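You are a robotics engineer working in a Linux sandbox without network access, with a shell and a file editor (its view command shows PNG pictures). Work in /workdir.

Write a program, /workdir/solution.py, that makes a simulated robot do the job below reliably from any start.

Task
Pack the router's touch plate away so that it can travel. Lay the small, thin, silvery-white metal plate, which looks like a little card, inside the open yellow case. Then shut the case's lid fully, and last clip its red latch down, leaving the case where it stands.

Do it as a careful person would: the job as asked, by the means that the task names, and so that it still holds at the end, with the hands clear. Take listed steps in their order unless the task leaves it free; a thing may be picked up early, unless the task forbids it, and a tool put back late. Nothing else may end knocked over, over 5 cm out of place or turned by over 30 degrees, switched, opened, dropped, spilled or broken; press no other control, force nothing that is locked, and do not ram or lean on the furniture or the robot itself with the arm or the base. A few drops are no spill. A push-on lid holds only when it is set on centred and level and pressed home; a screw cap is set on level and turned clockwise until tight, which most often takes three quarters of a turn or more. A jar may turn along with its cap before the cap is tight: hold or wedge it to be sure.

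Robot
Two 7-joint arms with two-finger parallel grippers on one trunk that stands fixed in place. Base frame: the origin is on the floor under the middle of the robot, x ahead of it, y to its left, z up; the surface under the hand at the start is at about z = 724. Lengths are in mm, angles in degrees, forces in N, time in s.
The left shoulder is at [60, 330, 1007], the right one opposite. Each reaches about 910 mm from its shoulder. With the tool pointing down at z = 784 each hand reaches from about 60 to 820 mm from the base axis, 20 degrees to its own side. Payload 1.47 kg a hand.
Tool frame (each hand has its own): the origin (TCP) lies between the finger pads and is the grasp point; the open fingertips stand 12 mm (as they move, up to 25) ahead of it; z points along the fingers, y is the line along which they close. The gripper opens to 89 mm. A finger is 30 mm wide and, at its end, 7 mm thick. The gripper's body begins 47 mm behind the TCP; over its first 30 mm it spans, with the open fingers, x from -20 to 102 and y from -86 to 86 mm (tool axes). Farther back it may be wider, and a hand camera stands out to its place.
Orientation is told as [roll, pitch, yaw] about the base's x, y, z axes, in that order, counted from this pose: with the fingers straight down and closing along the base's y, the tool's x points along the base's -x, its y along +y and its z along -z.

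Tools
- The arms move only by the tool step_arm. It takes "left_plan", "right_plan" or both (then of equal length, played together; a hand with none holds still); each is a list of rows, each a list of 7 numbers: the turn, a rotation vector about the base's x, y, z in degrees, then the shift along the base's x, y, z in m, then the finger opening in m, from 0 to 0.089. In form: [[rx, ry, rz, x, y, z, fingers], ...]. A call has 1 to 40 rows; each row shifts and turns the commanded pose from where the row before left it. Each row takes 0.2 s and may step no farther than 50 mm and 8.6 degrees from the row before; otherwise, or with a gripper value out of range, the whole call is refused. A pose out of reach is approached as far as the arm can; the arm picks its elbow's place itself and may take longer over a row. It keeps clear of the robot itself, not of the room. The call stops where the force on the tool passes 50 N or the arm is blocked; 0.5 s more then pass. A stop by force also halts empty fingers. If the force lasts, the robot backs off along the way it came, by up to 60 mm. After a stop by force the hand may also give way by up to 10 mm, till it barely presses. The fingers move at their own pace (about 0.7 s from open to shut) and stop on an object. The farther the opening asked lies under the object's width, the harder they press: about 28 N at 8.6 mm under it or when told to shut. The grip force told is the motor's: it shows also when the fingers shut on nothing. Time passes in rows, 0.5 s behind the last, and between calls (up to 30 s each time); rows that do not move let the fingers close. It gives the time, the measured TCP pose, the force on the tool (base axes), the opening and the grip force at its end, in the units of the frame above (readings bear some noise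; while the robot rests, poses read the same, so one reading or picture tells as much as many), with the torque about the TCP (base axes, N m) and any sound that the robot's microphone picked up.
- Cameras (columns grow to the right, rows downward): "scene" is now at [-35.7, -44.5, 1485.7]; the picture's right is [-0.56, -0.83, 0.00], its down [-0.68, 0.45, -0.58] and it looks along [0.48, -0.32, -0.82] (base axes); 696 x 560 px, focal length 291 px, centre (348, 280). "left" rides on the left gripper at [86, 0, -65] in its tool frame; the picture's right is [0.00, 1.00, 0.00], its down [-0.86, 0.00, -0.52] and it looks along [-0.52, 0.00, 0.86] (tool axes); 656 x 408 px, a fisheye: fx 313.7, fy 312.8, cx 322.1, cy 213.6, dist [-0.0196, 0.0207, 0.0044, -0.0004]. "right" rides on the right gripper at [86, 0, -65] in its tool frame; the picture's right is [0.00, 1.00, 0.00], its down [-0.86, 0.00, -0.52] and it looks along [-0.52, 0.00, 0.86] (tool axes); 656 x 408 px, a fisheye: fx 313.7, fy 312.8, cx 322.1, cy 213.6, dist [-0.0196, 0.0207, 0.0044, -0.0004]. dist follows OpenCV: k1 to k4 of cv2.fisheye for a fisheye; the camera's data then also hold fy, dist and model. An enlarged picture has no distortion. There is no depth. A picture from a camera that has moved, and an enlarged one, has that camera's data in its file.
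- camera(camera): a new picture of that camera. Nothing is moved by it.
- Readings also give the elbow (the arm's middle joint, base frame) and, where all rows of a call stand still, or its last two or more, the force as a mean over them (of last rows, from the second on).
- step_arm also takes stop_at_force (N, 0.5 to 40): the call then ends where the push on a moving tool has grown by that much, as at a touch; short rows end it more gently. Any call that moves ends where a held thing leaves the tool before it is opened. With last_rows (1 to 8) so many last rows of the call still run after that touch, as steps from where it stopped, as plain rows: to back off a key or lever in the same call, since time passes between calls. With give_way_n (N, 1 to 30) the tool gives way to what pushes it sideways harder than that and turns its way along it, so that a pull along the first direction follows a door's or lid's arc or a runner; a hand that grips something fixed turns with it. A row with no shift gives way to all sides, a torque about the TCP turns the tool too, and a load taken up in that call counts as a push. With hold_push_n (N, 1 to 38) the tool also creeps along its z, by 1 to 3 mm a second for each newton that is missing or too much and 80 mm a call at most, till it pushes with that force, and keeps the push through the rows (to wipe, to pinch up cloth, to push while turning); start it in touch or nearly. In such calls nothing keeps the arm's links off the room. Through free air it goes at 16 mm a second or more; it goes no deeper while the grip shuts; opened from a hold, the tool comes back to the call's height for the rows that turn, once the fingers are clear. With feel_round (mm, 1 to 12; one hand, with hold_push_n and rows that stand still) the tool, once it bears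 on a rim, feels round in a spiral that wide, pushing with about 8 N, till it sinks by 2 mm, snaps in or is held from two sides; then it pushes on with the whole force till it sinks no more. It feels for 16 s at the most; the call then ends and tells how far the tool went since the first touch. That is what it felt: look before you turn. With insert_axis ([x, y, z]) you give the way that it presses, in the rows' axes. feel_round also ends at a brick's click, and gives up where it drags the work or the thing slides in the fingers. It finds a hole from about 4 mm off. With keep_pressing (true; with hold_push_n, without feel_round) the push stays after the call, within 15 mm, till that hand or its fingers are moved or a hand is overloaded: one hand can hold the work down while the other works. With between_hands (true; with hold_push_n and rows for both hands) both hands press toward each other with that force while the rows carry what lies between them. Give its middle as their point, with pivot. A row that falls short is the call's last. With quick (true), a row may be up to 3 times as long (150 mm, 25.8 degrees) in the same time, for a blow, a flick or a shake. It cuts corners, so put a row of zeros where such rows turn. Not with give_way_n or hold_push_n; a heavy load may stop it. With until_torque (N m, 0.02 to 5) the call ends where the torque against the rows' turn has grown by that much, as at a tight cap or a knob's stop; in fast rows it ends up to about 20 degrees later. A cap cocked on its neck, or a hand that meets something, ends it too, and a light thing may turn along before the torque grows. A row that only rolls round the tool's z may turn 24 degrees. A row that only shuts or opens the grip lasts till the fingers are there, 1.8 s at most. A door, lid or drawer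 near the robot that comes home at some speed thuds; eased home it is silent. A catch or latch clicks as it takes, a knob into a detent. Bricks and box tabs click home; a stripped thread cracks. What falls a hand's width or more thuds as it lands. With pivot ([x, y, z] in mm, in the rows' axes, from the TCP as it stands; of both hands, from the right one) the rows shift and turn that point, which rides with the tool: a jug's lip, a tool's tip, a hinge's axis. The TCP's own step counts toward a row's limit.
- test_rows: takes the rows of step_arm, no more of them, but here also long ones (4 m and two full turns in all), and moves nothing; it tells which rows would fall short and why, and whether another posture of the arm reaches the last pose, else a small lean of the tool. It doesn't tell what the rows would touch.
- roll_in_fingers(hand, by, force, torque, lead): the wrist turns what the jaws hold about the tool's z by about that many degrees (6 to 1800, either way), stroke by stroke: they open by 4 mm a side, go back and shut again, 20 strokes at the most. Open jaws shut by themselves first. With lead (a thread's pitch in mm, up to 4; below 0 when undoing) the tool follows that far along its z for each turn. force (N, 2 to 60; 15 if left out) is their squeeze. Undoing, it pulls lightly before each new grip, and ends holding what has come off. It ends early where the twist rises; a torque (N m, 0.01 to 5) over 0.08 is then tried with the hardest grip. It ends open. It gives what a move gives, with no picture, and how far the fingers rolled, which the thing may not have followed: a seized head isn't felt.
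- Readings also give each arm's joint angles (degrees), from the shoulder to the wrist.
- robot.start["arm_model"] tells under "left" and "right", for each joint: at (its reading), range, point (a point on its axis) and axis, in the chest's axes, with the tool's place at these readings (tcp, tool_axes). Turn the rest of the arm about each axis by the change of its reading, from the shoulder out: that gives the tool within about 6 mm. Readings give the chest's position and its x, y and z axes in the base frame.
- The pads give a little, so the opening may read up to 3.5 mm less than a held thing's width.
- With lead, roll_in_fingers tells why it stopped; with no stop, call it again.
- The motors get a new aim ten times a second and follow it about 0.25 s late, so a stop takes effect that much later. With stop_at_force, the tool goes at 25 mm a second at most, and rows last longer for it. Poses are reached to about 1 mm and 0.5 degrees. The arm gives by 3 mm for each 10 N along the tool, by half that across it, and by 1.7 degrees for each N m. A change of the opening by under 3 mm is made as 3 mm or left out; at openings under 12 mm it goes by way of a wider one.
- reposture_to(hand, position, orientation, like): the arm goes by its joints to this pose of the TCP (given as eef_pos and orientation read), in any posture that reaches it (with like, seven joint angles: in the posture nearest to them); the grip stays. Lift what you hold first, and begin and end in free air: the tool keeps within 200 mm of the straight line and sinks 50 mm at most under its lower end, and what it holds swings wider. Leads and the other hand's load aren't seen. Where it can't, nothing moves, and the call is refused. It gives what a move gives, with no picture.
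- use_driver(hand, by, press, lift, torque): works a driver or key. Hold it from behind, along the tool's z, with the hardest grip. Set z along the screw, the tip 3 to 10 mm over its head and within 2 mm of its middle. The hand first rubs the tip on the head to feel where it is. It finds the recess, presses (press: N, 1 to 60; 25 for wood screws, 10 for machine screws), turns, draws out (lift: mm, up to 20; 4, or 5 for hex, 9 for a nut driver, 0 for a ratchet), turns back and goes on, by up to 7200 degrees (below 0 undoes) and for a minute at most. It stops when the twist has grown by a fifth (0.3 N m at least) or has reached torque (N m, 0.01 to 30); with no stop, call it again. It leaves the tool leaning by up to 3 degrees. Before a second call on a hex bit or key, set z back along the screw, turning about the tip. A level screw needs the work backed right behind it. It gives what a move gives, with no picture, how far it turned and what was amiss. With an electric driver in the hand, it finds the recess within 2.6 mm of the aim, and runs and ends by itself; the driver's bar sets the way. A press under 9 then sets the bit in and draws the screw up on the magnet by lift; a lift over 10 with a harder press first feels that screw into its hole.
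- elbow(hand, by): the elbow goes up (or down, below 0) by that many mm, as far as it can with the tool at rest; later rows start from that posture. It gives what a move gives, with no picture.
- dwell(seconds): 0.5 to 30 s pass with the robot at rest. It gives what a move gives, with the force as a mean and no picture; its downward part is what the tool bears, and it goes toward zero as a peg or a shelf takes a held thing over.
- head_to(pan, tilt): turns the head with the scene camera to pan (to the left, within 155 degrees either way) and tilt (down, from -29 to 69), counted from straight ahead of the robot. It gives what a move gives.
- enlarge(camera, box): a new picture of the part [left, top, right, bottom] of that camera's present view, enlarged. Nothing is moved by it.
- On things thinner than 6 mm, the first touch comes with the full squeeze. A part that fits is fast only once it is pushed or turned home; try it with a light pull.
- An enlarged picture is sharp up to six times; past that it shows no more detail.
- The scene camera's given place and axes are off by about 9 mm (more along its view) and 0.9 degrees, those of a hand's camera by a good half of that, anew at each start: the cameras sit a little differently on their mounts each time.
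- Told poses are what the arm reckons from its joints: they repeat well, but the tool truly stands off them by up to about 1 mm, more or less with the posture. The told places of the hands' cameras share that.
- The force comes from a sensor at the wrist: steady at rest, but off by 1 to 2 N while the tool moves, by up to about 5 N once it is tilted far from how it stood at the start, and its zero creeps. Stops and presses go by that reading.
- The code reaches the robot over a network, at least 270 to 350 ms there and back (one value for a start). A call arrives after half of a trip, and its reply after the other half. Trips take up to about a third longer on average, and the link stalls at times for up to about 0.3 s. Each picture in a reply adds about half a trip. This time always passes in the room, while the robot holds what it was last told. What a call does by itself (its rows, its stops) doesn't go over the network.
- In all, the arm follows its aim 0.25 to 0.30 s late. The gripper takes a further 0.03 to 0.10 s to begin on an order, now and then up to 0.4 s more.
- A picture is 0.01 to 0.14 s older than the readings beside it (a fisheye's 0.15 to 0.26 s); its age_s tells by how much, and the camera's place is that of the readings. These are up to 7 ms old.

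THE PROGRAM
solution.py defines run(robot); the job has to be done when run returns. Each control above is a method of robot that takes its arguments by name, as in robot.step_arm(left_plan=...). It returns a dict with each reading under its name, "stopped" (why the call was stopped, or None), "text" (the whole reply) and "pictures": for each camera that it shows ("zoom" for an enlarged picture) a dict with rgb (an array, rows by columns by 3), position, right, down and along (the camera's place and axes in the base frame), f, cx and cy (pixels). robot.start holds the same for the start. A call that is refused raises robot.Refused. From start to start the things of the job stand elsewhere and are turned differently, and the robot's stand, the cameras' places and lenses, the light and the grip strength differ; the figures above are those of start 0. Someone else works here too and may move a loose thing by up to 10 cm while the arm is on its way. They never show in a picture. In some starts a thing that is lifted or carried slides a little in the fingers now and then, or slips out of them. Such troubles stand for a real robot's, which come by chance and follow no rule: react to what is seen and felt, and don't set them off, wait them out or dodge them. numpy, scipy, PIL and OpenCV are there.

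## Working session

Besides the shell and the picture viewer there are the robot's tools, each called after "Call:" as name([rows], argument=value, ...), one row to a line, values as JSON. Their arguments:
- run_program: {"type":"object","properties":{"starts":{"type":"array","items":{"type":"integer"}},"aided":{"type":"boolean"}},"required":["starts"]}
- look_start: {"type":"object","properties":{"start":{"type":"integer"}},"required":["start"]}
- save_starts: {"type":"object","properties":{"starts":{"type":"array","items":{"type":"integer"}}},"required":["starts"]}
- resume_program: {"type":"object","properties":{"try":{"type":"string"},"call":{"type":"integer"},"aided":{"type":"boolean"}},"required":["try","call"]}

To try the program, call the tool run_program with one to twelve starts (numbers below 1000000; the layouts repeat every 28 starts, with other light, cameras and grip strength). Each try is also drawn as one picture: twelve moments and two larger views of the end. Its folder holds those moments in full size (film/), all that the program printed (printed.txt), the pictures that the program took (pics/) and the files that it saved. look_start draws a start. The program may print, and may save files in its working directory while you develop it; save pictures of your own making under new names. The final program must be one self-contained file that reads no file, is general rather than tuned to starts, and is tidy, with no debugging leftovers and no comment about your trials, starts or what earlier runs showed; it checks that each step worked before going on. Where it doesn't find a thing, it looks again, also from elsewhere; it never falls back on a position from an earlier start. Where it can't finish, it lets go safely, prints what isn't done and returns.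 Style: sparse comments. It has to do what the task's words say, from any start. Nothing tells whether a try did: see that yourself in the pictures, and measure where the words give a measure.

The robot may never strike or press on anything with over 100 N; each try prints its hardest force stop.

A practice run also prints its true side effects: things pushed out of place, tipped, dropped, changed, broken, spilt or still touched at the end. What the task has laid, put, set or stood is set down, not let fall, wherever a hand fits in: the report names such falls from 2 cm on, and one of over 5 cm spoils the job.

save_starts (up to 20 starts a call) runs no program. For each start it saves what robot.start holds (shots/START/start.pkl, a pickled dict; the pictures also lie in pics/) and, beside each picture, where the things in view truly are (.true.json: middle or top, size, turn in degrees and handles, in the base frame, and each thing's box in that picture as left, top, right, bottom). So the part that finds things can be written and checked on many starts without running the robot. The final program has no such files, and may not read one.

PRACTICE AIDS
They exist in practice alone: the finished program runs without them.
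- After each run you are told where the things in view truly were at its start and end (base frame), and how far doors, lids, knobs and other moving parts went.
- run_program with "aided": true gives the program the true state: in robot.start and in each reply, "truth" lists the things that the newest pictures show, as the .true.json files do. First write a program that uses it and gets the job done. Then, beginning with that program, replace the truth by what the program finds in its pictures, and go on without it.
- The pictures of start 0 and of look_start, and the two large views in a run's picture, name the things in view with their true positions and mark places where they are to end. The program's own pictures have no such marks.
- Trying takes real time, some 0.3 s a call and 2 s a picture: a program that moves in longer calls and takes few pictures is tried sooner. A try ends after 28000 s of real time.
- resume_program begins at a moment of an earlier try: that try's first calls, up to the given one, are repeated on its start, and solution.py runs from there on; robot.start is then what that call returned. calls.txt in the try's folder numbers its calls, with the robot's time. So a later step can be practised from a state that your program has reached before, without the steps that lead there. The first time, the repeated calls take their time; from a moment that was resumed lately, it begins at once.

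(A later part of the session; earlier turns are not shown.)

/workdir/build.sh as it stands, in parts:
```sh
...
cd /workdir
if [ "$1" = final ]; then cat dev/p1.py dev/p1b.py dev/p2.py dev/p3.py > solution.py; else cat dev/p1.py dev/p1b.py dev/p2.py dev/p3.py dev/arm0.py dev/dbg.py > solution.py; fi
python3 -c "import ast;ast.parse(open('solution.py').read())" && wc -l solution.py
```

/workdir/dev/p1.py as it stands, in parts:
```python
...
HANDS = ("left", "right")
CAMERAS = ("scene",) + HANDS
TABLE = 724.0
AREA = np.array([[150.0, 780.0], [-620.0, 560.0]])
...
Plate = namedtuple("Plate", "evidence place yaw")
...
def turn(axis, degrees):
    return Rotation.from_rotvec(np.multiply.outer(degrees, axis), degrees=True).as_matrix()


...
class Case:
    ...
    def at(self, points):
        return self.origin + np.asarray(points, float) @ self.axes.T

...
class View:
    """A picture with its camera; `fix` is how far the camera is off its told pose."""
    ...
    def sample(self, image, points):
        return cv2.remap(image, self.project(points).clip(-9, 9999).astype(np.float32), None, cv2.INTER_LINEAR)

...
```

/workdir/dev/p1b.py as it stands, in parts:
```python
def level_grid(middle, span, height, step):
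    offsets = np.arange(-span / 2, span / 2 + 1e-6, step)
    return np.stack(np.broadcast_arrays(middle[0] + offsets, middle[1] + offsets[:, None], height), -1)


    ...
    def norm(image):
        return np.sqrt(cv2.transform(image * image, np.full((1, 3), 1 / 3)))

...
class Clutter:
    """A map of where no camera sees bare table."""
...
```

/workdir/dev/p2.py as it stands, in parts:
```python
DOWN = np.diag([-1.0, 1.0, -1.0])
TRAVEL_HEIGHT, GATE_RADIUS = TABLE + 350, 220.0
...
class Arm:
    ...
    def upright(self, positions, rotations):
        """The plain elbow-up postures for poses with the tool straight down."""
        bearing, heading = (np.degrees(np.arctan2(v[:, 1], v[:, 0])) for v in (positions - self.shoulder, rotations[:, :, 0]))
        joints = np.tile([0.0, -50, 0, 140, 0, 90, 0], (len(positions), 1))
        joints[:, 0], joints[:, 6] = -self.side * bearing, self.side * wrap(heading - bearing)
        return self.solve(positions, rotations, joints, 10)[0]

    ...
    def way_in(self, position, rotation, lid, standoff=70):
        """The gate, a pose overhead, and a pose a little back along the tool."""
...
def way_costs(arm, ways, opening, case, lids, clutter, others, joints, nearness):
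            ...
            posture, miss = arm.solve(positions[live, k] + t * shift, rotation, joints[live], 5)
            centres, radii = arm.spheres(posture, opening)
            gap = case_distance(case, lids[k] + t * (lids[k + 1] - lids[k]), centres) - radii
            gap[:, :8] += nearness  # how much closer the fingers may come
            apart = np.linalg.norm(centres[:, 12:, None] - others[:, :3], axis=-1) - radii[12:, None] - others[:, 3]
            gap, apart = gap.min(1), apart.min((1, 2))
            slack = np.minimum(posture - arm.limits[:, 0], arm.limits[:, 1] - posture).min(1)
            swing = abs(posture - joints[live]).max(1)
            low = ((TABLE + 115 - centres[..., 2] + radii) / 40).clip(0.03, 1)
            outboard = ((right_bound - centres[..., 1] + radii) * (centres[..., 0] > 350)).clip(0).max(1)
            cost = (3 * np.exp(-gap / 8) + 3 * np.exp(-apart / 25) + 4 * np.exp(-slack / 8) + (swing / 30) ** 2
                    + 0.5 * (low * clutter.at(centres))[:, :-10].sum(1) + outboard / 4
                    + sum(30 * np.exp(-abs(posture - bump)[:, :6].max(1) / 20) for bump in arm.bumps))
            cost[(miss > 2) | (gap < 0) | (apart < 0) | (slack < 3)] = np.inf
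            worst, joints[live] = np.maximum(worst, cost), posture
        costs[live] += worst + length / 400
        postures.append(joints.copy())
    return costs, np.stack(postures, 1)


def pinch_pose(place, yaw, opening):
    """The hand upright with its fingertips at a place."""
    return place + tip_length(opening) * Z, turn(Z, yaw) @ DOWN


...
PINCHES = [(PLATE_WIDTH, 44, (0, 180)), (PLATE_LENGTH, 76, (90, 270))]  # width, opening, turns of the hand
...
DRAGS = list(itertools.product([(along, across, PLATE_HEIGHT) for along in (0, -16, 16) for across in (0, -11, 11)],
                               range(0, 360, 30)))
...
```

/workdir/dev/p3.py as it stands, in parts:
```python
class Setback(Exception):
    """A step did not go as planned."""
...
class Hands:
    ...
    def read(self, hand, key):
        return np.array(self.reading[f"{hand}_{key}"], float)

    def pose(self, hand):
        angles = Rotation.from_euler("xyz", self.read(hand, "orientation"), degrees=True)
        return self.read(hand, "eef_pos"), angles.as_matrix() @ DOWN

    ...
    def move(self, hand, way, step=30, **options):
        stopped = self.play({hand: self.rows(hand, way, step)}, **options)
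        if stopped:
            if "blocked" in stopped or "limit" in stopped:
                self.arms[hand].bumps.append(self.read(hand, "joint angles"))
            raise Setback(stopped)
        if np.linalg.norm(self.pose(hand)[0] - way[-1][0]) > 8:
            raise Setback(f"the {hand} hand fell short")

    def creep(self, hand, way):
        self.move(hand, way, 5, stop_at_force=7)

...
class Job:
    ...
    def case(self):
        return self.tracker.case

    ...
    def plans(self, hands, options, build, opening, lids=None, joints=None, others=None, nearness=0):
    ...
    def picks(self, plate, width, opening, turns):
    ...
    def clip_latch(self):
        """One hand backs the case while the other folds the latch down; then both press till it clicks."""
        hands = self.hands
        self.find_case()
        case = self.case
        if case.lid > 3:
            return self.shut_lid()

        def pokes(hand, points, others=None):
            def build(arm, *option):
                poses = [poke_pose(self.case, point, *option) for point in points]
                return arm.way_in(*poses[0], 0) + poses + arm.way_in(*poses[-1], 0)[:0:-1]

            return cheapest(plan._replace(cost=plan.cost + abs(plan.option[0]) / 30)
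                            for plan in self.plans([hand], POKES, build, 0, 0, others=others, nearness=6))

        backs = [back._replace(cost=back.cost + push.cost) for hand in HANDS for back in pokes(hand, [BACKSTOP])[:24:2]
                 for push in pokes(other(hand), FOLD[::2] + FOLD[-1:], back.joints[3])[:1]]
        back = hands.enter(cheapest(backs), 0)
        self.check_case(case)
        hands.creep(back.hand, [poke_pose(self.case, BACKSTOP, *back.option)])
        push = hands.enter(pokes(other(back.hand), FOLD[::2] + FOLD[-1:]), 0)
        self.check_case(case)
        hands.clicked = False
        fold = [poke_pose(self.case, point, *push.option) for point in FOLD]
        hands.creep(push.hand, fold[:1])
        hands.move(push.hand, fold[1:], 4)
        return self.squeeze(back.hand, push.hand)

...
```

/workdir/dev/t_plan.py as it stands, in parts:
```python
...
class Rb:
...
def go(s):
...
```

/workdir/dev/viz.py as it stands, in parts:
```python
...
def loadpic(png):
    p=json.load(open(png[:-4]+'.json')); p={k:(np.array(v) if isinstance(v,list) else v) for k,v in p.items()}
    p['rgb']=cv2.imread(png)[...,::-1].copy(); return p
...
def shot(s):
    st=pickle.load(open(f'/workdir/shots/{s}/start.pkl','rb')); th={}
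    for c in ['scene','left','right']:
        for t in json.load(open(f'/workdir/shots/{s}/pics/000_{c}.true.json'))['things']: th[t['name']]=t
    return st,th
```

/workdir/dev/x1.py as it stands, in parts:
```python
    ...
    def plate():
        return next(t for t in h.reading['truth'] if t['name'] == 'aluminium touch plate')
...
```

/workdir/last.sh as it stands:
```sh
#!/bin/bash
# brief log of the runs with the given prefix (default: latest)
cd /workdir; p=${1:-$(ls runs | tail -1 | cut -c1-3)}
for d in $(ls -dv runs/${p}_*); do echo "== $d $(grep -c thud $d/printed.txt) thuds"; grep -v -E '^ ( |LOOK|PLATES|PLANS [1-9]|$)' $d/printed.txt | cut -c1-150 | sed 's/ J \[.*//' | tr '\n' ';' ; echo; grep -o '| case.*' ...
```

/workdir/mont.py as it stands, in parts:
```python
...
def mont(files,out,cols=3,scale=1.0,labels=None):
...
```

```bash
cd /workdir; ./last.sh 022 | grep -v '^| case' | sed 's/; the commanded pose is now the measured one//g; s/Done: plate.*clipped\./DONE/' | cut -c1-1400
```

```text
== runs/022_start9 0 thuds
 TOOK left (180,);stow_plate: stopped in row 9 (left hand): the held thing left the tool; TOOK right (180,);stow_plate: stopped in row 6 (right hand): the held thing left the tool; TOOK right ((16, 11, 3.0), 210); TOOK right (180,);stow_plate: stopped in row 10 (right hand): the held thing left the tool;stow_plate: the plate is out of reach;stow_plate: the plate is out of reach;stow_plate: the plate is out of reach;stow_plate: the plate is out of reach;stow_plate: the plate is out of reach;stow_plate: the plate is out of reach; TOOK right (1, 90, 15); TOOK right (0, 50, 0); TOOK right (0, 25, -10); TOOK left (0, 25, 20);DONE;real 1782 cpu 325;
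== runs/022_start12 0 thuds
 TOOK left (0,);stow_plate: the fingers missed the plate; TOOK right (180,);stow_plate: stopped in row 4 (right hand): the held thing left the tool; TOOK right (180,); TOOK right (-1, 90, 15); TOOK right (0, 40, 12); TOOK left (0, 25, 20); TOOK right (0, 8, -20);DONE;real 1016 cpu 117;
== runs/022_start13 1 thuds
 TOOK right (180,);stow_plate: the fingers missed the plate; TOOK right (180,); TOOK right (1, 90, 15); TOOK right (180, 30, -24); TOOK right (0, 25, 0); TOOK left (0, 8, 10);DONE;real 969 cpu 101;
== runs/022_start14 0 thuds
 TOOK left (0,); TOOK right (-1, 270, 15); TOOK right (180, 30, 0); TOOK left (-30, 25, -10); TOOK right (0, 15, -10);DONE;real 720 cpu 59;
== runs/022_start15 0 thuds
 TOOK left (0,); TOOK right (1, 270, 15); TOOK right (0, 50, -12); TOOK left (0, 25, -10); TOOK right (0, 25, 10);DONE;real 736 cpu 58;
== runs/022_start16 0 thuds
 TOOK right (180,); TOOK right (1, 90, 15); TOOK right (180, 40, -12); TOOK right (0, 25, 20); TOOK left (30, 25, 20);clip_latch: stopped in row 20 (left hand): the force on the tool passed its limit at 50 N (the readings are from after the stop); the commanded pose i; TOOK right (0, 25, 20); TOOK left (0, 8, 0);DONE;real 886 cpu 72;
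== runs/022_start17 1 thuds
 TOOK left (180,); TOOK right (-1, 90, 30); TOOK left (0, 60, 24); TOOK right (0, 8, 20); TOOK left (30, 25, 10);DONE;real 734 cpu 61;
== runs/022_start18 1 thuds
 TOOK left (180,);stow_plate: the fingers missed the plate; TOOK left (180,); TOOK right (-1, 90, 15); TOOK right (180, 40, 12); TOOK right (0, 25, 20); TOOK left (0, 25, -20);DONE;real 856 cpu 87;
== runs/022_start19 0 thuds
 TOOK right (180,);stow_plate: the fingers missed the plate; TOOK left (180,); TOOK right (-1, 270, 15); TOOK right (0, 10, 0); TOOK left (0, 25, 0); TOOK right (0, 8, -10);DONE;real 900 cpu 86;
== runs/022_start20 0 thuds
 TOOK left (0,); TOOK right (1, 90, 15); TOOK right (0, 50, 12); TOOK right (30, 25, 0); TOOK left (0, 8, -10);DONE;real 745 cpu 57;
== runs/022_start21 0 thuds
 TOOK left (0,); TOOK left (1, 270, 15); TOOK right (180, 40, 0); TOOK left (0, 25, 20); TOOK right (0, 25, -20);DONE;real 727 cpu 60;
== runs/022_start22 0 thuds
 TOOK right (180,);stow_plate: the fingers missed the plate; TOOK left (180,); TOOK left (1, 270, 15); TOOK right (0, 10, -12); TOOK right (0, 25, -10); TOOK left (0, 8, 20);DONE;real 821 cpu 86;
```

```bash
cd /workdir; grep -B8 -A6 'passed its limit' runs/022_start16/printed.txt | cut -c1-270 | head -40; echo; grep -B3 -A3 'held thing left' runs/022_start9/printed.txt | grep -v '^stow' | cut -c1-290
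```

```text
 LOOK True [ 564.4 -250.9   71.3    1.1  724.3] sd [0.4 0.4 0.4 0.4] err [ 0.4 -0.9  0.3  1.1] 2.7s
   t=200 step r p=[535.9, -350.3, 775.2] F=[-0.2, -0.2, -0.1] w=0.0 J=[-7, 30, -7, 110, 34, 62, 77]   
 PLANS 34 [(5.0, 'l', (30, 25, 20)), (5.1, 'l', (30, 25, 10)), (5.6, 'l', (0, 15, 20))]
   t=203 repo l p=[233.9, 194.6, 1074.0] F=[0.3, -0.2, 0.3] w=88.8 J=[34, -51, 2, 139, 2, 92, 132]   
   t=208 step l p=[594.1, -83.6, 896.5] F=[0.4, -0.2, 0.3] w=0.0 J=[32, 29, 3, 98, 35, 32, 104]   
 TOOK left (30, 25, 20) J [35, 29, -1, 98, 38, 33, 103]
 LOOK True [ 563.9 -250.8   71.6    1.2  724.3] sd [0.3 0.4 0.3 0.4] err [-0.1 -0.8  0.6  1.2] 2.6s
   t=216 step l p=[602.8, -118.0, 835.9] F=[0.3, -0.1, 0.0] w=0.0 J=[34, 40, 4, 92, 36, 27, 104]   
   t=221 step l p=[602.3, -134.7, 784.5] F=[0.4, 0.1, 0.2] w=0.0 J=[37, 47, 3, 88, 36, 22, 105] STOP stopped in row  the force on the tool passed its limit at 50  | case [564.0, -250.0, 728.0] 71.0 tilt 0 lid -0.0 latch 5.8 plate [572.0, -223.0, 729.0] 73.0 0
clip_latch: stopped in row 20 (left hand): the force on the tool passed its limit at 50 N (the readings are from after the stop); the commanded pose is now the measured one
   t=223 step l p=[589.0, -102.0, 844.7] F=[0.2, -0.1, -0.1] w=0.0 J=[35, 35, 3, 98, 36, 25, 104]   
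   t=228 step l p=[230.9, 190.5, 1074.5] F=[-0.1, -0.2, -0.1] w=0.0 J=[38, -51, 0, 139, 0, 92, 137]   
   t=231 repo l p=[215.2, 486.0, 1074.2] F=[0.1, -0.1, 0.2] w=0.0 J=[-45, -51, 0, 139, 0, 92, 75]   
   t=233 step l p=[215.6, 485.7, 1074.3] F=[0.2, -0.1, 0.2] w=88.5 J=[-45, -51, 0, 139, 0, 92, 75]   
   t=235 step r p=[547.1, -385.9, 835.2] F=[-0.3, -0.2, 0.1] w=0.0 J=[-10, 27, -9, 104, 31, 72, 79]   
   t=239 step r p=[277.9, -354.6, 1073.4] F=[-0.1, -0.2, -0.1] w=0.0 J=[-9, -52, 1, 139, 1, 92, 105]   

   t=63 step l p=[233.9, -243.7, 824.2] F=[-0.3, 0.4, -0.4] w=24.7 J=[70, 34, 4, 94, -3, 52, 75]   | case [593.0, -303.0, 728.0] 90.0 tilt 0 lid 105.0 latch 80.0 plate [233.0, -243.0, 800.0] 180.0 0
   t=66 step l p=[324.9, -217.6, 825.1] F=[-0.4, 0.3, -0.6] w=24.7 J=[56, 36, 10, 92, -7, 53, 31]   | case [593.0, -303.0, 728.0] 90.0 tilt 0 lid 105.0 latch 80.0 plate [324.0, -216.0, 801.0] 142.0 0
 LOOK True [ 592.  -304.1   90.   104.7  724.5] sd [1.5 1.8 0.4 0.4] err [-1.  -1.1  0.  -0.3] 1.9s
   t=72 step l p=[396.2, -195.6, 825.7] F=[0.0, 0.6, -0.2] w=13.9 J=[47, 39, 14, 87, -11, 56, -4] STOP stopped in row the held thing left the tool; the commanded p  | case [593.0, -303.0, 728.0] 90.0 tilt 0 lid 105.0 latch 80.0 plate [381.0, -198.0, 727.0] 118.0 3
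   t=74 step l p=[396.2, -195.7, 825.9] F=[-0.2, 0.3, -0.2] w=36.0 J=[47, 39, 14, 87, -11, 56, -4]   | case [593.0, -303.0, 728.0] 90.0 tilt 0 lid 105.0 latch 80.0 plate [381.0, -198.0, 725.0] 118.0 0
   t=76 step l p=[395.8, -195.1, 895.8] F=[0.0, 0.4, -0.6] w=36.0 J=[46, 34, 15, 82, -10, 64, -4]   
   t=81 step l p=[178.6, 144.0, 1073.7] F=[0.0, 0.1, -0.2] w=36.0 J=[44, -52, 8, 139, 6, 92, -19]   
   t=84 repo l p=[215.3, 485.3, 1073.8] F=[-0.3, 0.2, -0.1] w=36.0 J=[-45, -51, 0, 139, 0, 92, 75]   
--
   t=143 step r p=[381.7, -198.5, 824.2] F=[0.3, -0.4, 0.3] w=24.7 J=[23, -8, -1, 153, 0, 36, -96]   | case [593.0, -303.0, 728.0] 90.0 tilt 0 lid 105.0 latch 80.0 plate [381.0, -198.0, 800.0] 118.0 0
   t=145 step r p=[472.1, -233.1, 825.2] F=[0.2, -0.2, 0.1] w=24.7 J=[18, 5, -5, 137, 1, 38, -94]   | case [593.0, -303.0, 728.0] 90.0 tilt 0 lid 105.0 latch 80.0 plate [472.0, -233.0, 801.0] 106.0 0
 LOOK True [ 592.4 -302.2   90.   104.7  724.5] sd [0.8 1.1 0.3 0.5] err [-0.6  0.8 -0.  -0.3] 1.9s
   t=150 step r p=[558.4, -267.1, 824.8] F=[-0.1, -0.5, 0.8] w=14.4 J=[15, 18, -8, 120, 4, 43, -90] STOP stopped in row  the held thing left the tool; the commanded   | case [593.0, -303.0, 728.0] 90.0 tilt 0 lid 105.0 latch 80.0 plate [501.0, -264.0, 725.0] 117.0 180
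   t=152 step r p=[558.2, -267.1, 824.5] F=[0.1, -0.3, 0.5] w=36.5 J=[15, 17, -8, 120, 4, 43, -90]   
   t=154 step r p=[558.5, -266.7, 894.9] F=[0.3, -0.4, 0.2] w=36.5 J=[15, 11, -8, 116, 2, 53, -89]   
   t=158 step r p=[277.9, -302.5, 1073.6] F=[-0.2, -0.6, 0.3] w=36.5 J=[14, -52, -4, 139, -3, 92, -83]   
   t=163 repo r p=[216.0, -485.9, 1074.2] F=[0.3, -0.3, 0.0] w=36.5 J=[-45, -51, 0, 139, 0, 92, 75]   
--
   t=362 step r p=[432.3, -224.1, 824.3] F=[0.7, -0.5, 0.1] w=24.7 J=[18, -1, -2, 145, 0, 36, -102]   | case [593.0, -303.0, 728.0] 90.0 tilt 0 lid 105.0 latch 80.0 plate [432.0, -224.0, 800.0] 118.0 180
   t=363 step r p=[470.3, -235.9, 824.4] F=[1.2, -0.2, 0.4] w=24.7 J=[16, 4, -3, 138, 0, 38, -99]   | case [593.0, -303.0, 728.0] 90.0 tilt 0 lid 105.0 latch 80.0 plate [470.0, -236.0, 800.0] 111.0 180
 LOOK True [ 592.6 -301.5   90.3  105.   724.7] sd [0.4 0.4 0.2 0.5] err [-0.4  1.5  0.3 -0. ] 3.6s
   t=371 step r p=[592.6, -278.8, 807.5] F=[0.9, -0.7, 0.3] w=13.9 J=[12, 25, -7, 112, 4, 43, -88] STOP stopped in row : the held thing left the tool; the commanded  | case [593.0, -303.0, 728.0] 90.0 tilt 0 lid 105.0 latch 80.0 plate [563.0, -285.0, 730.0] 90.0 0
   t=373 step r p=[592.6, -278.8, 807.6] F=[1.1, -0.7, 0.3] w=36.0 J=[12, 24, -7, 113, 4, 43, -88]   | case [593.0, -303.0, 728.0] 90.0 tilt 0 lid 105.0 latch 80.0 plate [563.0, -285.0, 729.0] 90.0 0
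   t=375 step r p=[592.2, -279.2, 877.9] F=[1.2, -0.7, 0.3] w=36.0 J=[12, 18, -7, 110, 3, 53, -87]   
   t=379 step r p=[279.2, -308.1, 1073.7] F=[0.9, -0.3, -0.1] w=36.0 J=[11, -51, -3, 139, -2, 92, -81]   
   t=384 repo r p=[215.9, -485.9, 1074.0] F=[0.8, -0.3, 0.0] w=36.0 J=[-45, -51, 0, 139, 0, 92, 75]   
```

```bash
cd /workdir; grep -n ' 21[0-9]\.\| 22[0-9]\.\| 20[5-9]\.' runs/022_start16/calls.txt; ls runs/022_start16/pics/*.png | tail -22 | tr '\n' ' '; ls runs/022_start16/film; cat mont.py | head -20
```

```text
87:87 207.9 s step_arm
88:88 208.2 s camera
89:89 208.8 s camera
90:90 209.3 s camera
91:91 216.0 s step_arm
92:92 220.9 s step_arm
93:93 222.8 s step_arm
94:94 228.3 s step_arm
runs/022_start16/pics/078_right.png runs/022_start16/pics/090_scene.png runs/022_start16/pics/091_left.png runs/022_start16/pics/092_right.png runs/022_start16/pics/093_scene.png runs/022_start16/pics/094_left.png runs/022_start16/pics/095_right.png runs/022_start16/pics/100_scene.png runs/022_start16/pics/101_left.png runs/022_start16/pics/102_right.png runs/022_start16/pics/108_scene.png runs/022_start16/pics/109_left.png runs/022_start16/pics/110_right.png runs/022_start16/pics/123_scene.png runs/022_start16/pics/124_left.png runs/022_start16/pics/125_right.png runs/022_start16/pics/130_scene.png runs/022_start16/pics/131_left.png runs/022_start16/pics/132_right.png runs/022_start16/pics/138_scene.png runs/022_start16/pics/139_left.png runs/022_start16/pics/140_right.png 00_0s.png
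01_40s.png
02_61s.png
03_82s.png
04_100s.png
05_123s.png
06_146s.png
07_177s.png
08_203s.png
09_243s.png
10_272s.png
11_334s.png
import sys,cv2,numpy as np
def mont(files,out,cols=3,scale=1.0,labels=None):
    ims=[cv2.imread(f) if isinstance(f,str) else f for f in files]
    h=max(i.shape[0] for i in ims); w=max(i.shape[1] for i in ims)
    rows=(len(ims)+cols-1)//cols
    M=np.zeros((rows*h,cols*w,3),np.uint8)
    for k,i in enumerate(ims):
        i=i.copy()
        if labels: cv2.putText(i,str(labels[k]),(5,20),0,0.7,(0,255,0),2)
        M[(k//cols)*h:(k//cols)*h+i.shape[0],(k%cols)*w:(k%cols)*w+i.shape[1]]=i
    if scale!=1: M=cv2.resize(M,None,fx=scale,fy=scale,interpolation=cv2.INTER_AREA)
    cv2.imwrite(out,M)
if __name__=='__main__':
    mont(sys.argv[4:],sys.argv[1],int(sys.argv[2]),float(sys.argv[3]),[f.split('/')[-1][:14] if 'shots' not in f else f.split('/')[1] for f in sys.argv[4:]])
```

```bash
cd /workdir; P=runs/022_start16/pics; python3 mont.py tmp/a.png 2 1 $P/094_left.png $P/095_right.png $P/101_left.png $P/102_right.png; grep -A40 'TOOK left (0, 8, 0)' runs/022_start16/printed.txt | head -22 | cut -c1-260
```

```text
 TOOK left (0, 8, 0) J [37, 55, 0, 44, 8, 79, 107]
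 LOOK True [ 563.8 -250.5   71.6    1.4  724.3] sd [0.3 0.3 0.2 0.3] err [-0.2 -0.5  0.6  1.4] 3.7s
   t=280 step l p=[605.3, -125.5, 843.2] F=[0.1, -0.1, -0.1] w=0.0 J=[36, 57, 3, 52, 5, 68, 108]   
   t=285 step l p=[597.2, -149.0, 782.9] F=[0.1, 0.7, 0.1] w=0.0 J=[38, 64, 4, 50, 5, 64, 109]   | case [564.0, -250.0, 728.0] 71.0 tilt 0 lid -0.0 latch 5.7 plate [572.0, -223.0, 729.0] 73.0 0
   t=286 step l p=[596.8, -151.2, 783.0] F=[0.4, 0.8, 0.4] w=0.0 J=[38, 64, 4, 49, 5, 64, 109] r p=[537.6, -349.2, 774.6] F=[-0.1, -0.6, 0.6] w=0.0 J=[-7, 31, -7, 110, 34, 62, 77]   
   t=287 step l p=[596.8, -151.2, 783.0] F=[1.2, 2.1, 0.3] w=0.0 J=[38, 64, 4, 49, 5, 64, 109] r p=[537.5, -348.9, 774.6] F=[-0.4, -2.9, 0.5] w=0.0 J=[-7, 31, -7, 110, 34, 62, 77]   | case [564.0, -250.0, 728.0] 71.0 tilt 0 lid -0.0 latch 5.5 plate [572.0, -22
   t=288 step l p=[596.7, -151.3, 783.0] F=[1.7, 3.1, 0.4] w=0.0 J=[38, 64, 3, 49, 5, 64, 109] r p=[537.5, -348.9, 774.7] F=[-1.2, -4.1, 0.4] w=0.0 J=[-7, 31, -7, 110, 34, 62, 77]   | case [564.0, -250.0, 728.0] 71.0 tilt 0 lid -0.0 latch 5.4 plate [572.0, -22
   t=290 step l p=[597.2, -151.5, 782.9] F=[2.0, 4.5, 0.9] w=0.0 J=[38, 65, 3, 48, 5, 64, 109] r p=[537.7, -348.8, 774.7] F=[-2.3, -5.1, 0.7] w=0.0 J=[-7, 31, -7, 110, 34, 62, 78]   | case [564.0, -250.0, 728.0] 71.0 tilt 0 lid -0.0 latch 5.3 plate [572.0, -22
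   t=291 step l p=[597.2, -151.4, 782.9] F=[2.1, 5.4, 1.0] w=0.0 J=[38, 65, 3, 48, 5, 64, 109] r p=[538.3, -348.5, 774.7] F=[-2.2, -6.7, 0.5] w=0.0 J=[-7, 31, -7, 110, 34, 62, 78]   | case [564.0, -250.0, 728.0] 71.0 tilt 0 lid -0.0 latch 5.2 plate [572.0, -22
   t=292 step l p=[598.1, -151.8, 782.8] F=[1.9, 7.1, 1.3] w=0.0 J=[38, 65, 3, 47, 5, 65, 109] r p=[538.5, -348.4, 774.8] F=[-2.9, -7.7, 0.7] w=0.0 J=[-7, 31, -7, 110, 34, 62, 78]   | case [564.0, -250.0, 728.0] 71.0 tilt 0 lid -0.0 latch 5.0 plate [572.0, -22
   t=294 step l p=[598.1, -151.8, 782.8] F=[3.0, 8.3, 1.4] w=0.0 J=[38, 65, 3, 47, 5, 65, 110] r p=[538.9, -348.4, 774.8] F=[-3.2, -9.5, 0.7] w=0.0 J=[-7, 31, -7, 110, 34, 62, 78]   | case [564.0, -250.0, 728.0] 71.0 tilt 0 lid -0.0 latch 4.9 plate [572.0, -22
   t=295 step l p=[598.1, -151.8, 782.8] F=[3.3, 9.5, 1.5] w=0.0 J=[38, 65, 3, 47, 5, 65, 110] r p=[539.0, -348.3, 774.8] F=[-4.3, -10.4, 0.9] w=0.0 J=[-7, 31, -7, 110, 34, 62, 78]   | case [564.0, -250.0, 728.0] 71.0 tilt 0 lid -0.0 latch 4.8 plate [572.0, -2
   t=296 step l p=[598.6, -151.9, 782.8] F=[3.3, 10.9, 1.9] w=0.0 J=[38, 66, 3, 46, 5, 65, 110] r p=[539.8, -348.2, 774.6] F=[-4.7, -11.4, 0.8] w=0.0 J=[-7, 31, -7, 110, 34, 62, 78]   | case [564.0, -250.0, 728.0] 71.0 tilt 0 lid -0.0 latch 4.6 plate [572.0, -
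   t=298 step l p=[598.6, -151.8, 782.8] F=[4.1, 11.3, 1.8] w=0.0 J=[39, 65, 3, 47, 5, 65, 110] r p=[540.0, -348.1, 774.7] F=[-4.9, -12.9, 0.7] w=0.0 J=[-7, 31, -7, 110, 34, 62, 78]   
   t=299 step l p=[599.1, -152.0, 782.8] F=[3.7, 13.2, 2.0] w=0.0 J=[39, 66, 3, 46, 4, 66, 110] r p=[539.9, -347.9, 774.7] F=[-4.0, -13.6, 0.2] w=0.0 J=[-6, 31, -7, 110, 34, 62, 78]   | case [564.0, -250.0, 728.0] 71.0 tilt 0 lid -0.0 latch 4.4 plate [572.0, -
   t=300 step l p=[599.7, -152.2, 782.9] F=[5.0, 14.5, 1.7] w=0.0 J=[39, 66, 3, 45, 4, 66, 110] r p=[540.1, -347.7, 774.7] F=[-5.0, -14.4, 0.8] w=0.0 J=[-6, 30, -7, 110, 34, 62, 78]   | case [564.0, -250.0, 728.0] 71.0 tilt 0 lid -0.0 latch 4.2 plate [572.0, -
   t=302 step l p=[599.7, -152.2, 782.9] F=[5.3, 15.1, 2.1] w=0.0 J=[39, 66, 3, 45, 4, 66, 110] r p=[540.1, -347.7, 774.7] F=[-6.2, -15.5, 1.3] w=0.0 J=[-6, 30, -7, 110, 34, 62, 78]   
   t=303 step l p=[599.7, -152.1, 782.9] F=[5.5, 16.0, 2.0] w=0.0 J=[39, 66, 3, 45, 4, 66, 110] r p=[540.4, -347.7, 775.1] F=[-5.9, -17.1, 1.0] w=0.0 J=[-6, 30, -7, 110, 34, 61, 78]   | case [564.0, -250.0, 728.0] 71.0 tilt 0 lid -0.0 latch 4.1 plate [572.0, -
   t=304 step l p=[600.6, -152.6, 783.1] F=[6.2, 18.2, 3.0] w=0.0 J=[39, 67, 2, 44, 4, 66, 110] r p=[540.8, -347.7, 775.1] F=[-6.6, -18.0, 1.1] w=0.0 J=[-6, 30, -7, 110, 34, 61, 78]   | case [564.0, -250.0, 728.0] 71.0 tilt 0 lid -0.0 latch 3.9 plate [572.0, -
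   t=305 step l p=[600.5, -152.7, 783.1] F=[6.3, 19.2, 3.1] w=0.0 J=[39, 67, 2, 44, 4, 66, 111] r p=[540.8, -347.7, 775.1] F=[-7.0, -19.6, 1.2] w=0.0 J=[-6, 30, -7, 110, 34, 61, 79]   | case [564.0, -250.0, 728.0] 71.0 tilt 0 lid -0.0 latch 3.8 plate [572.0, -
   t=307 step l p=[601.1, -153.0, 783.1] F=[6.8, 20.3, 3.0] w=0.0 J=[39, 67, 2, 43, 4, 67, 111] r p=[541.3, -347.6, 775.2] F=[-7.7, -21.0, 1.6] w=0.0 J=[-6, 30, -7, 110, 34, 61, 79]   | case [564.0, -250.0, 728.0] 71.0 tilt 0 lid -0.0 latch 3.6 plate [572.0, -
   t=308 step l p=[601.1, -153.0, 783.1] F=[7.2, 21.2, 3.1] w=0.0 J=[39, 67, 2, 43, 4, 67, 111] r p=[541.3, -347.5, 775.2] F=[-7.9, -22.4, 1.6] w=0.0 J=[-6, 30, -7, 110, 34, 61, 79]   
```

View /workdir/tmp/a.png

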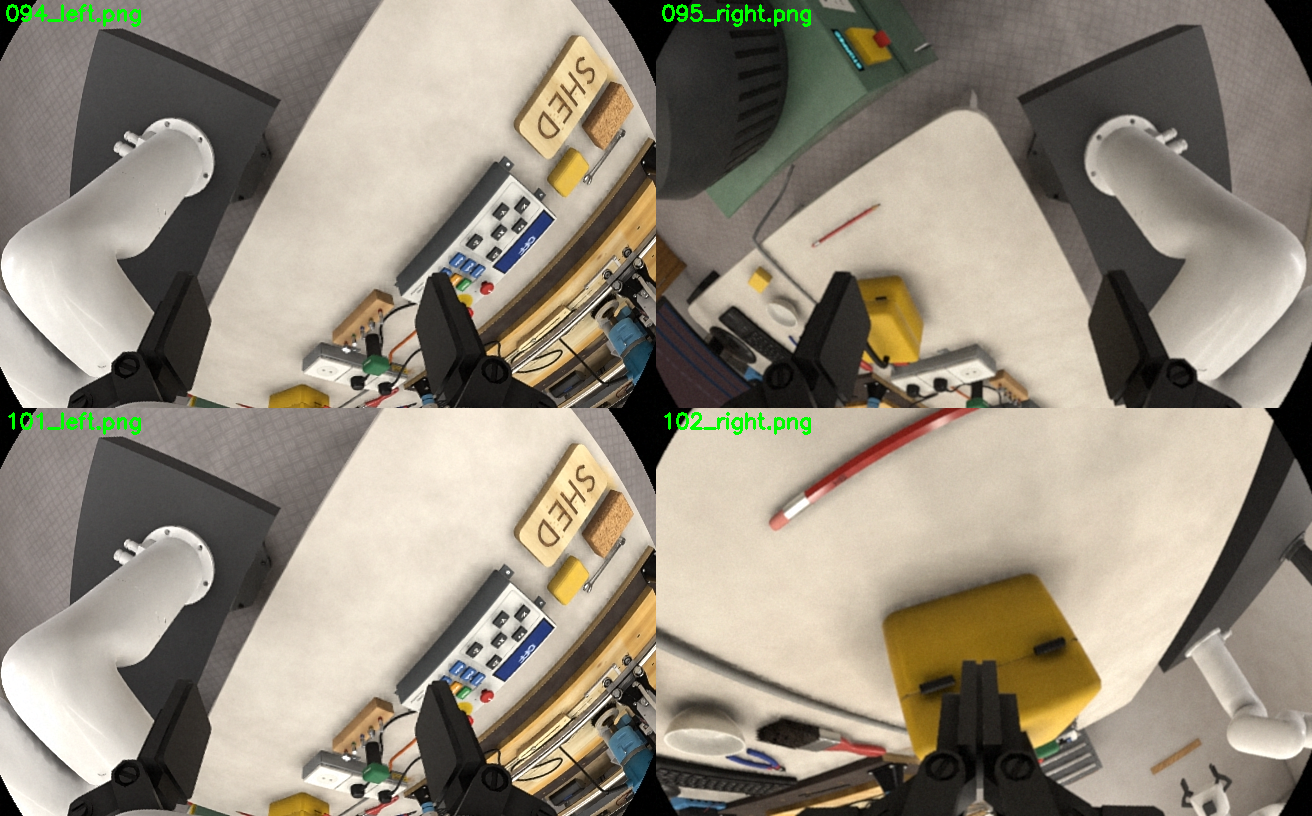

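```bash
cd /workdir; P=runs/022_start16/pics; python3 - <<'E'
import cv2,sys
sys.path.insert(0,'.')
from mont import mont
P='runs/022_start16/pics/'
z=lambda f,b,k:cv2.resize(cv2.imread(P+f)[b[1]:b[3],b[0]:b[2]],None,fx=k,fy=k,interpolation=cv2.INTER_CUBIC)
mont([z('109_left.png',(0,0,656,408),1),z('139_left.png',(0,0,656,408),1),z('123_scene.png',(220,170,420,310),3)],'tmp/a.png',2)
E
```

```text
(no output)
```

View /workdir/tmp/a.png

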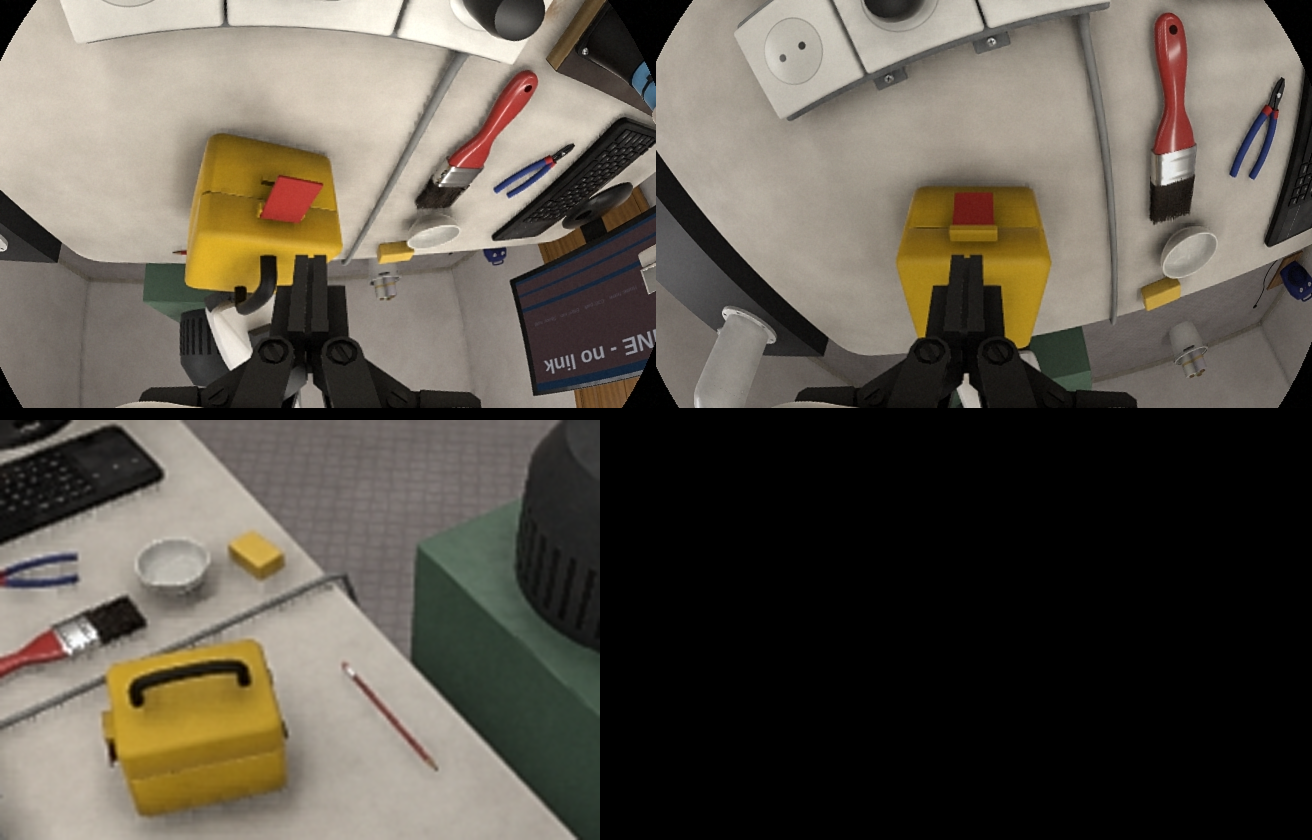

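```bash
cd /workdir; cat > dev/t_clut.py <<'E'
import sys,glob
sys.path.insert(0,'/workdir/dev'); sys.path.insert(0,'/workdir')
exec(''.join(open(f'/workdir/dev/{f}.py').read() for f in ('p1','p1b')))
import viz
from mont import mont
class C2(Clutter):
    def __init__(self, views):
        self.grid = level_grid(AREA.mean(1), 1600, TABLE + 10, self.STEP)
        bare = []
        for view in views:
            flat = view.sample(view.rgb, self.grid)
            bright = np.percentile(flat.max(-1)[50:110, 50:110], 80)
            edges = cv2.morphologyEx(np.log(view.rgb.mean(-1) + 20), cv2.MORPH_GRADIENT, np.ones((5, 5)))
            table = (flat.min(-1) > 0.62 * flat.max(-1)) & (flat.max(-1) > 0.62 * bright) & (view.sample(edges, self.grid) < 0.15)
            bare.append(cv2.erode(table.astype(np.float32), np.ones((3, 3))))
        self.map = cv2.GaussianBlur(1 - np.max(bare, 0), (0, 0), 1)
ims=[];lab=[]
for d in sys.argv[1:]:
    pics=sorted(glob.glob(d+'/pics/*.png')); vs=[View(c,viz.loadpic([p for p in pics if p.endswith(c+'.png')][1])) for c in CAMERAS]
    for K in (Clutter,C2):
        c=K(vs); g=level_grid(AREA.mean(1),1600,TABLE+10,2.5)
        im=vs[0].sample(vs[0].rgb,g)[...,::-1]; m=c.at(g)[...,None]
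        im=(im*(1-0.5*m)+0.5*m*np.array([0,0,255])).astype(np.uint8)[100:540,180:480]
        ims.append(np.ascontiguousarray(im[::-1])); lab.append(d.split('_')[-1][5:])
mont(ims,'tmp/a.png',6,0.8,lab)
E
python3 dev/t_clut.py runs/022_start{16,13,17,20,22,9} runs/021_start{5,3,6}
```

```text
(no output)
```

View /workdir/tmp/a.png

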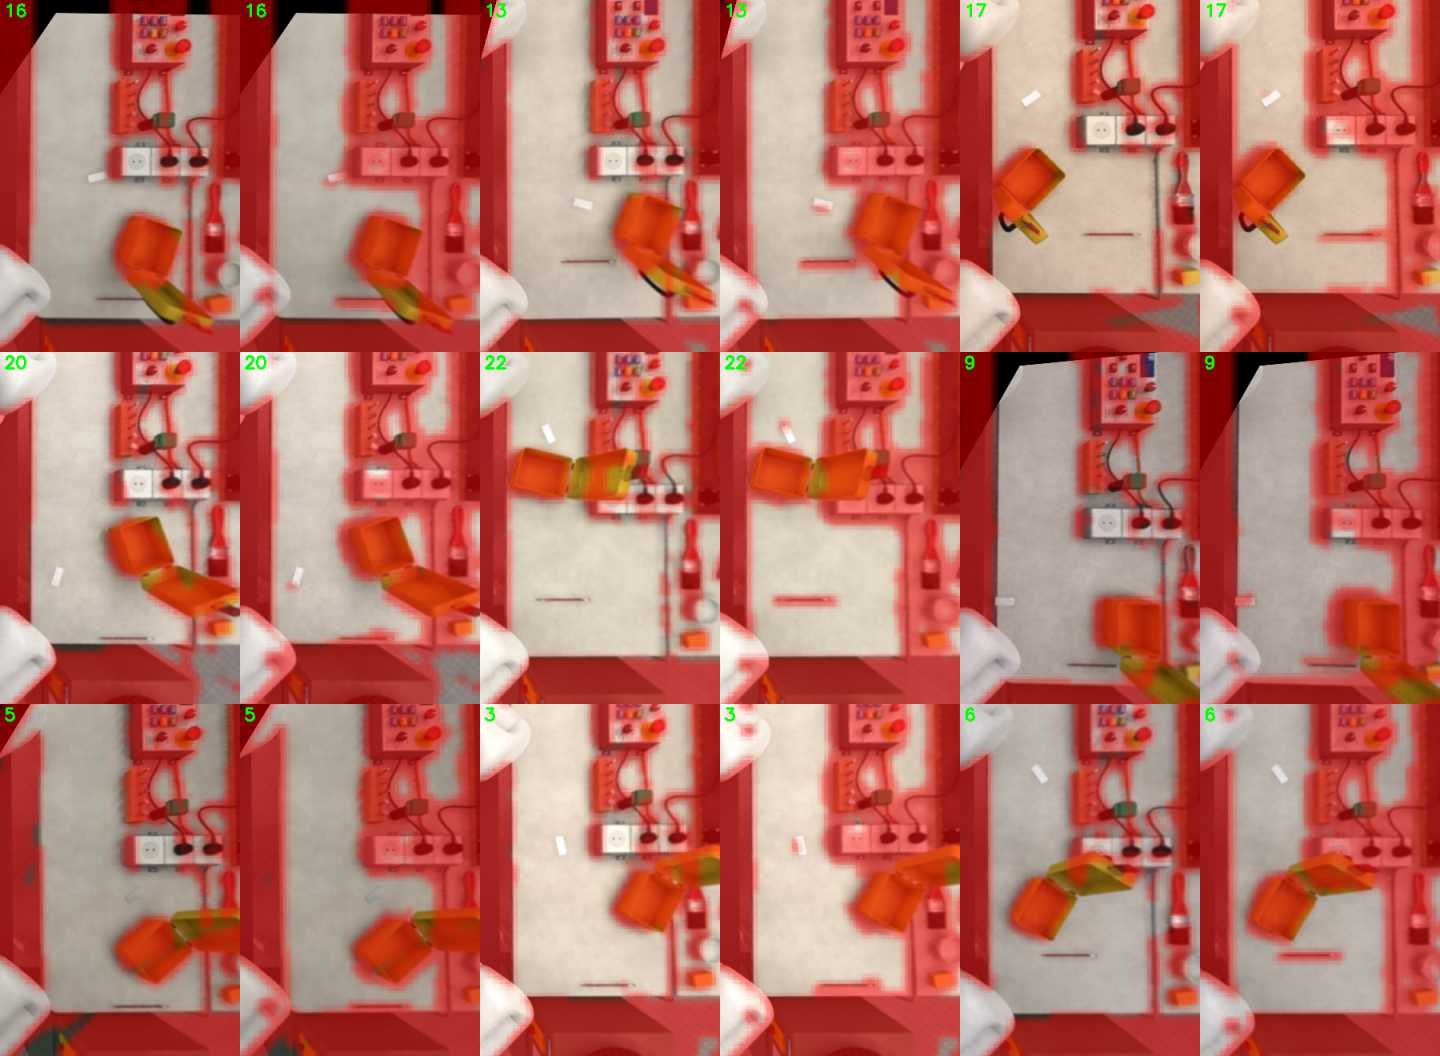

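```bash
cd /workdir; python3 - <<'E'
p='dev/p1b.py'; s=open(p).read()
s=s.replace('''            table = (flat.min(-1) > 0.62 * flat.max(-1)) & (flat.max(-1) > 0.62 * bright)
''','''            edges = cv2.morphologyEx(np.log(view.rgb.mean(-1) + 20), cv2.MORPH_GRADIENT, np.ones((5, 5)))
            table = ((flat.min(-1) > 0.62 * flat.max(-1)) & (flat.max(-1) > 0.62 * bright)
                     & (view.sample(edges, self.grid) < 0.15))
''')
open(p,'w').write(s)
p='dev/p2.py'; s=open(p).read()
s=s.replace('''            low = ((TABLE + 115 - centres[..., 2] + radii) / 40).clip(0.03, 1)
''','''            low, busy = (TABLE + 115 - centres[..., 2] + radii).clip(1) / 40, clutter.at(centres)
''')
s=s.replace('''                    + 0.5 * (low * clutter.at(centres))[:, :-10].sum(1) + outboard / 4
''','''                    + 0.5 * (low.clip(0, 1) * busy)[:, :12].sum(1) + 2 * (low ** 2 * (busy + 0.1))[:, 12:].sum(1) + outboard / 4
''')
open(p,'w').write(s)
p='dev/p3.py'; s=open(p).read()
old=s[s.index('''        if stopped:
            if "blocked"'''):s.index("    def creep(")]
s=s.replace(old,'''        if "left the tool" in str(stopped):
            raise Setback("what was held has slipped from the fingers")
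        if np.linalg.norm(self.pose(hand)[0] - way[-1][0]) > 8:
            self.arms[hand].bumps.append(self.read(hand, "joint angles"))
            raise Setback(stopped or f"the {hand} hand fell short")

''')
s=s.replace("hands.move(push.hand, fold[1:], 4)","hands.move(push.hand, fold[1:], 4, stop_at_force=20)")
open(p,'w').write(s)
E
cat > dev/t_in.py <<'E'
import sys,os
sys.argv=sys.argv[:1]+sys.argv[1:]
exec(open('/workdir/dev/t_plan.py').read().split('def go(s)')[0])
def setup(s):
    st,th=viz.shot(s); T=th['yellow case']
    r=Rb(); r.start=dict(st); job=Job(r); H=job.hands
    job.clutter=Clutter([View(c,st['pictures'][c]) for c in CAMERAS])
    for h,arm in H.arms.items():
        place = arm.shoulder * [1, 1, 0] + turn(Z, 45 * arm.side) @ [GATE_RADIUS, 0, TRAVEL_HEIGHT]
        H.reading[h+'_joint angles']=arm.upright(place[None],(turn(Z, -60 * arm.side) @ DOWN)[None])[0]
    job.tracker.case=Case(*T['top'][:2],T['yaw'],105)
    return job
if __name__=='__main__':
    job=setup(9); case=job.case
    for loc in ((18,30),(12,0),(25,0),(0,0),(18,15)):
        pl=Plate(1,case.at([*loc,4]),90)
        for width,opening,turns in PINCHES:
            def build(arm, twist):
                grip = pinch_pose(pl.place, pl.yaw + twist, opening)
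                return arm.way_in(*grip, case.lid, 110) + [grip]
            print(loc,width,[(p.hand,p.option,round(p.cost)) for p in job.plans(HANDS,[(t,) for t in turns],build,opening)],len(job.picks(pl,width,opening,turns)))
    pl=Plate(1,case.at([18,30,4]),90)
    def pose_at(plate, offset, twist): return pinch_pose(plate.place + turn(Z, plate.yaw) @ offset, plate.yaw + twist, 0)
    for d in (12,25,0):
        shift=case.at([d,0,4])-pl.place
        def build(arm,*option):
            position, rotation = pose_at(pl, *option)
            return arm.way_in(position, rotation, case.lid, 110) + [(position, rotation), (position + shift, rotation)]
        print(d,[(p.hand,p.option,round(p.cost)) for p in job.plans(HANDS,DRAGS,build,0)][:5])
E
python3 dev/t_in.py; grep -A12 'stow_plate: stopped in row 10' runs/022_start9/printed.txt | cut -c1-200 | grep -v ' t='; grep -c . runs/022_start9/printed.txt;  grep -B2 'out of reach' runs/022_start9/printed.txt | cut -c1-200 | head
```

```text
(18, 30) 25.0 [] 0
(18, 30) 60.0 [] 0
(12, 0) 25.0 [] 0
(12, 0) 60.0 [] 0
(25, 0) 25.0 [] 0
(25, 0) 60.0 [] 0
(0, 0) 25.0 [] 0
(0, 0) 60.0 [] 0
(18, 15) 25.0 [] 0
(18, 15) 60.0 [] 0
12 [('right', ((16, -11, 3.0), 150), 42), ('right', ((16, -11, 3.0), 210), 43), ('right', ((16, -11, 3.0), 240), 44), ('right', ((0, -11, 3.0), 210), 44), ('right', ((0, -11, 3.0), 240), 45)]
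25 [('right', ((16, -11, 3.0), 150), 42), ('right', ((16, -11, 3.0), 210), 43), ('right', ((0, -11, 3.0), 210), 43), ('right', ((0, -11, 3.0), 240), 44), ('right', ((0, -11, 3.0), 150), 44)]
0 [('right', ((16, -11, 3.0), 150), 43), ('right', ((16, -11, 3.0), 210), 44), ('right', ((16, -11, 3.0), 240), 45), ('right', ((0, -11, 3.0), 240), 46), ('right', ((0, -11, 3.0), 210), 46)]
stow_plate: stopped in row 10 (right hand): the held thing left the tool; the commanded pose is now the measured one
 LOOK True [ 592.5 -301.6   90.3  104.9  724.7] sd [0.4 0.5 0.2 0.3] err [-0.5  1.4  0.3 -0.1] 2.8s
 PLATES [(0.12, [681.0, 396.0], 0), (0.09, [757.0, -398.0], 16), (0.07, [713.0, -392.0], 100)] ([563.0, -285.0, 729.0], 90.0, 0)
 LOOK True [ 591.7 -301.8   90.1  105.   724.7] sd [0.3 0.3 0.2 0.3] err [-1.3  1.2  0.1  0. ] 3.0s
260
   t=418 repo r p=[215.2, -485.6, 1074.3] F=[0.9, -0.4, 0.3] w=88.8 J=[-44, -51, 0, 139, 0, 92, 76]   
 PLATES [(0.27, [561.0, -284.0], 92), (0.12, [681.0, 396.0], 0), (0.09, [757.0, -398.0], 16)] ([563.0, -285.0, 729.0], 90.0, 0)
stow_plate: the plate is out of reach
--
   t=454 repo r p=[215.4, -485.5, 1074.1] F=[1.4, -0.5, 0.1] w=88.8 J=[-45, -51, 0, 139, 0, 92, 75]   
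 PLATES [(0.27, [561.0, -284.0], 92), (0.1, [509.0, -8.0], 8), (0.1, [755.0, -400.0], 12)] ([563.0, -285.0, 729.0], 90.0, 0)
stow_plate: the plate is out of reach
--
   t=512 repo r p=[215.2, -485.9, 1073.8] F=[1.5, -0.5, 0.3] w=88.8 J=[-45, -51, 0, 139, 0, 92, 75]   
 PLATES [(0.56, [562.1, -285.1], 92), (0.11, [677.7, 396.0], -2), (0.1, [497.2, -392.3], 72)] ([563.0, -285.0, 729.0], 90.0, 0)
```

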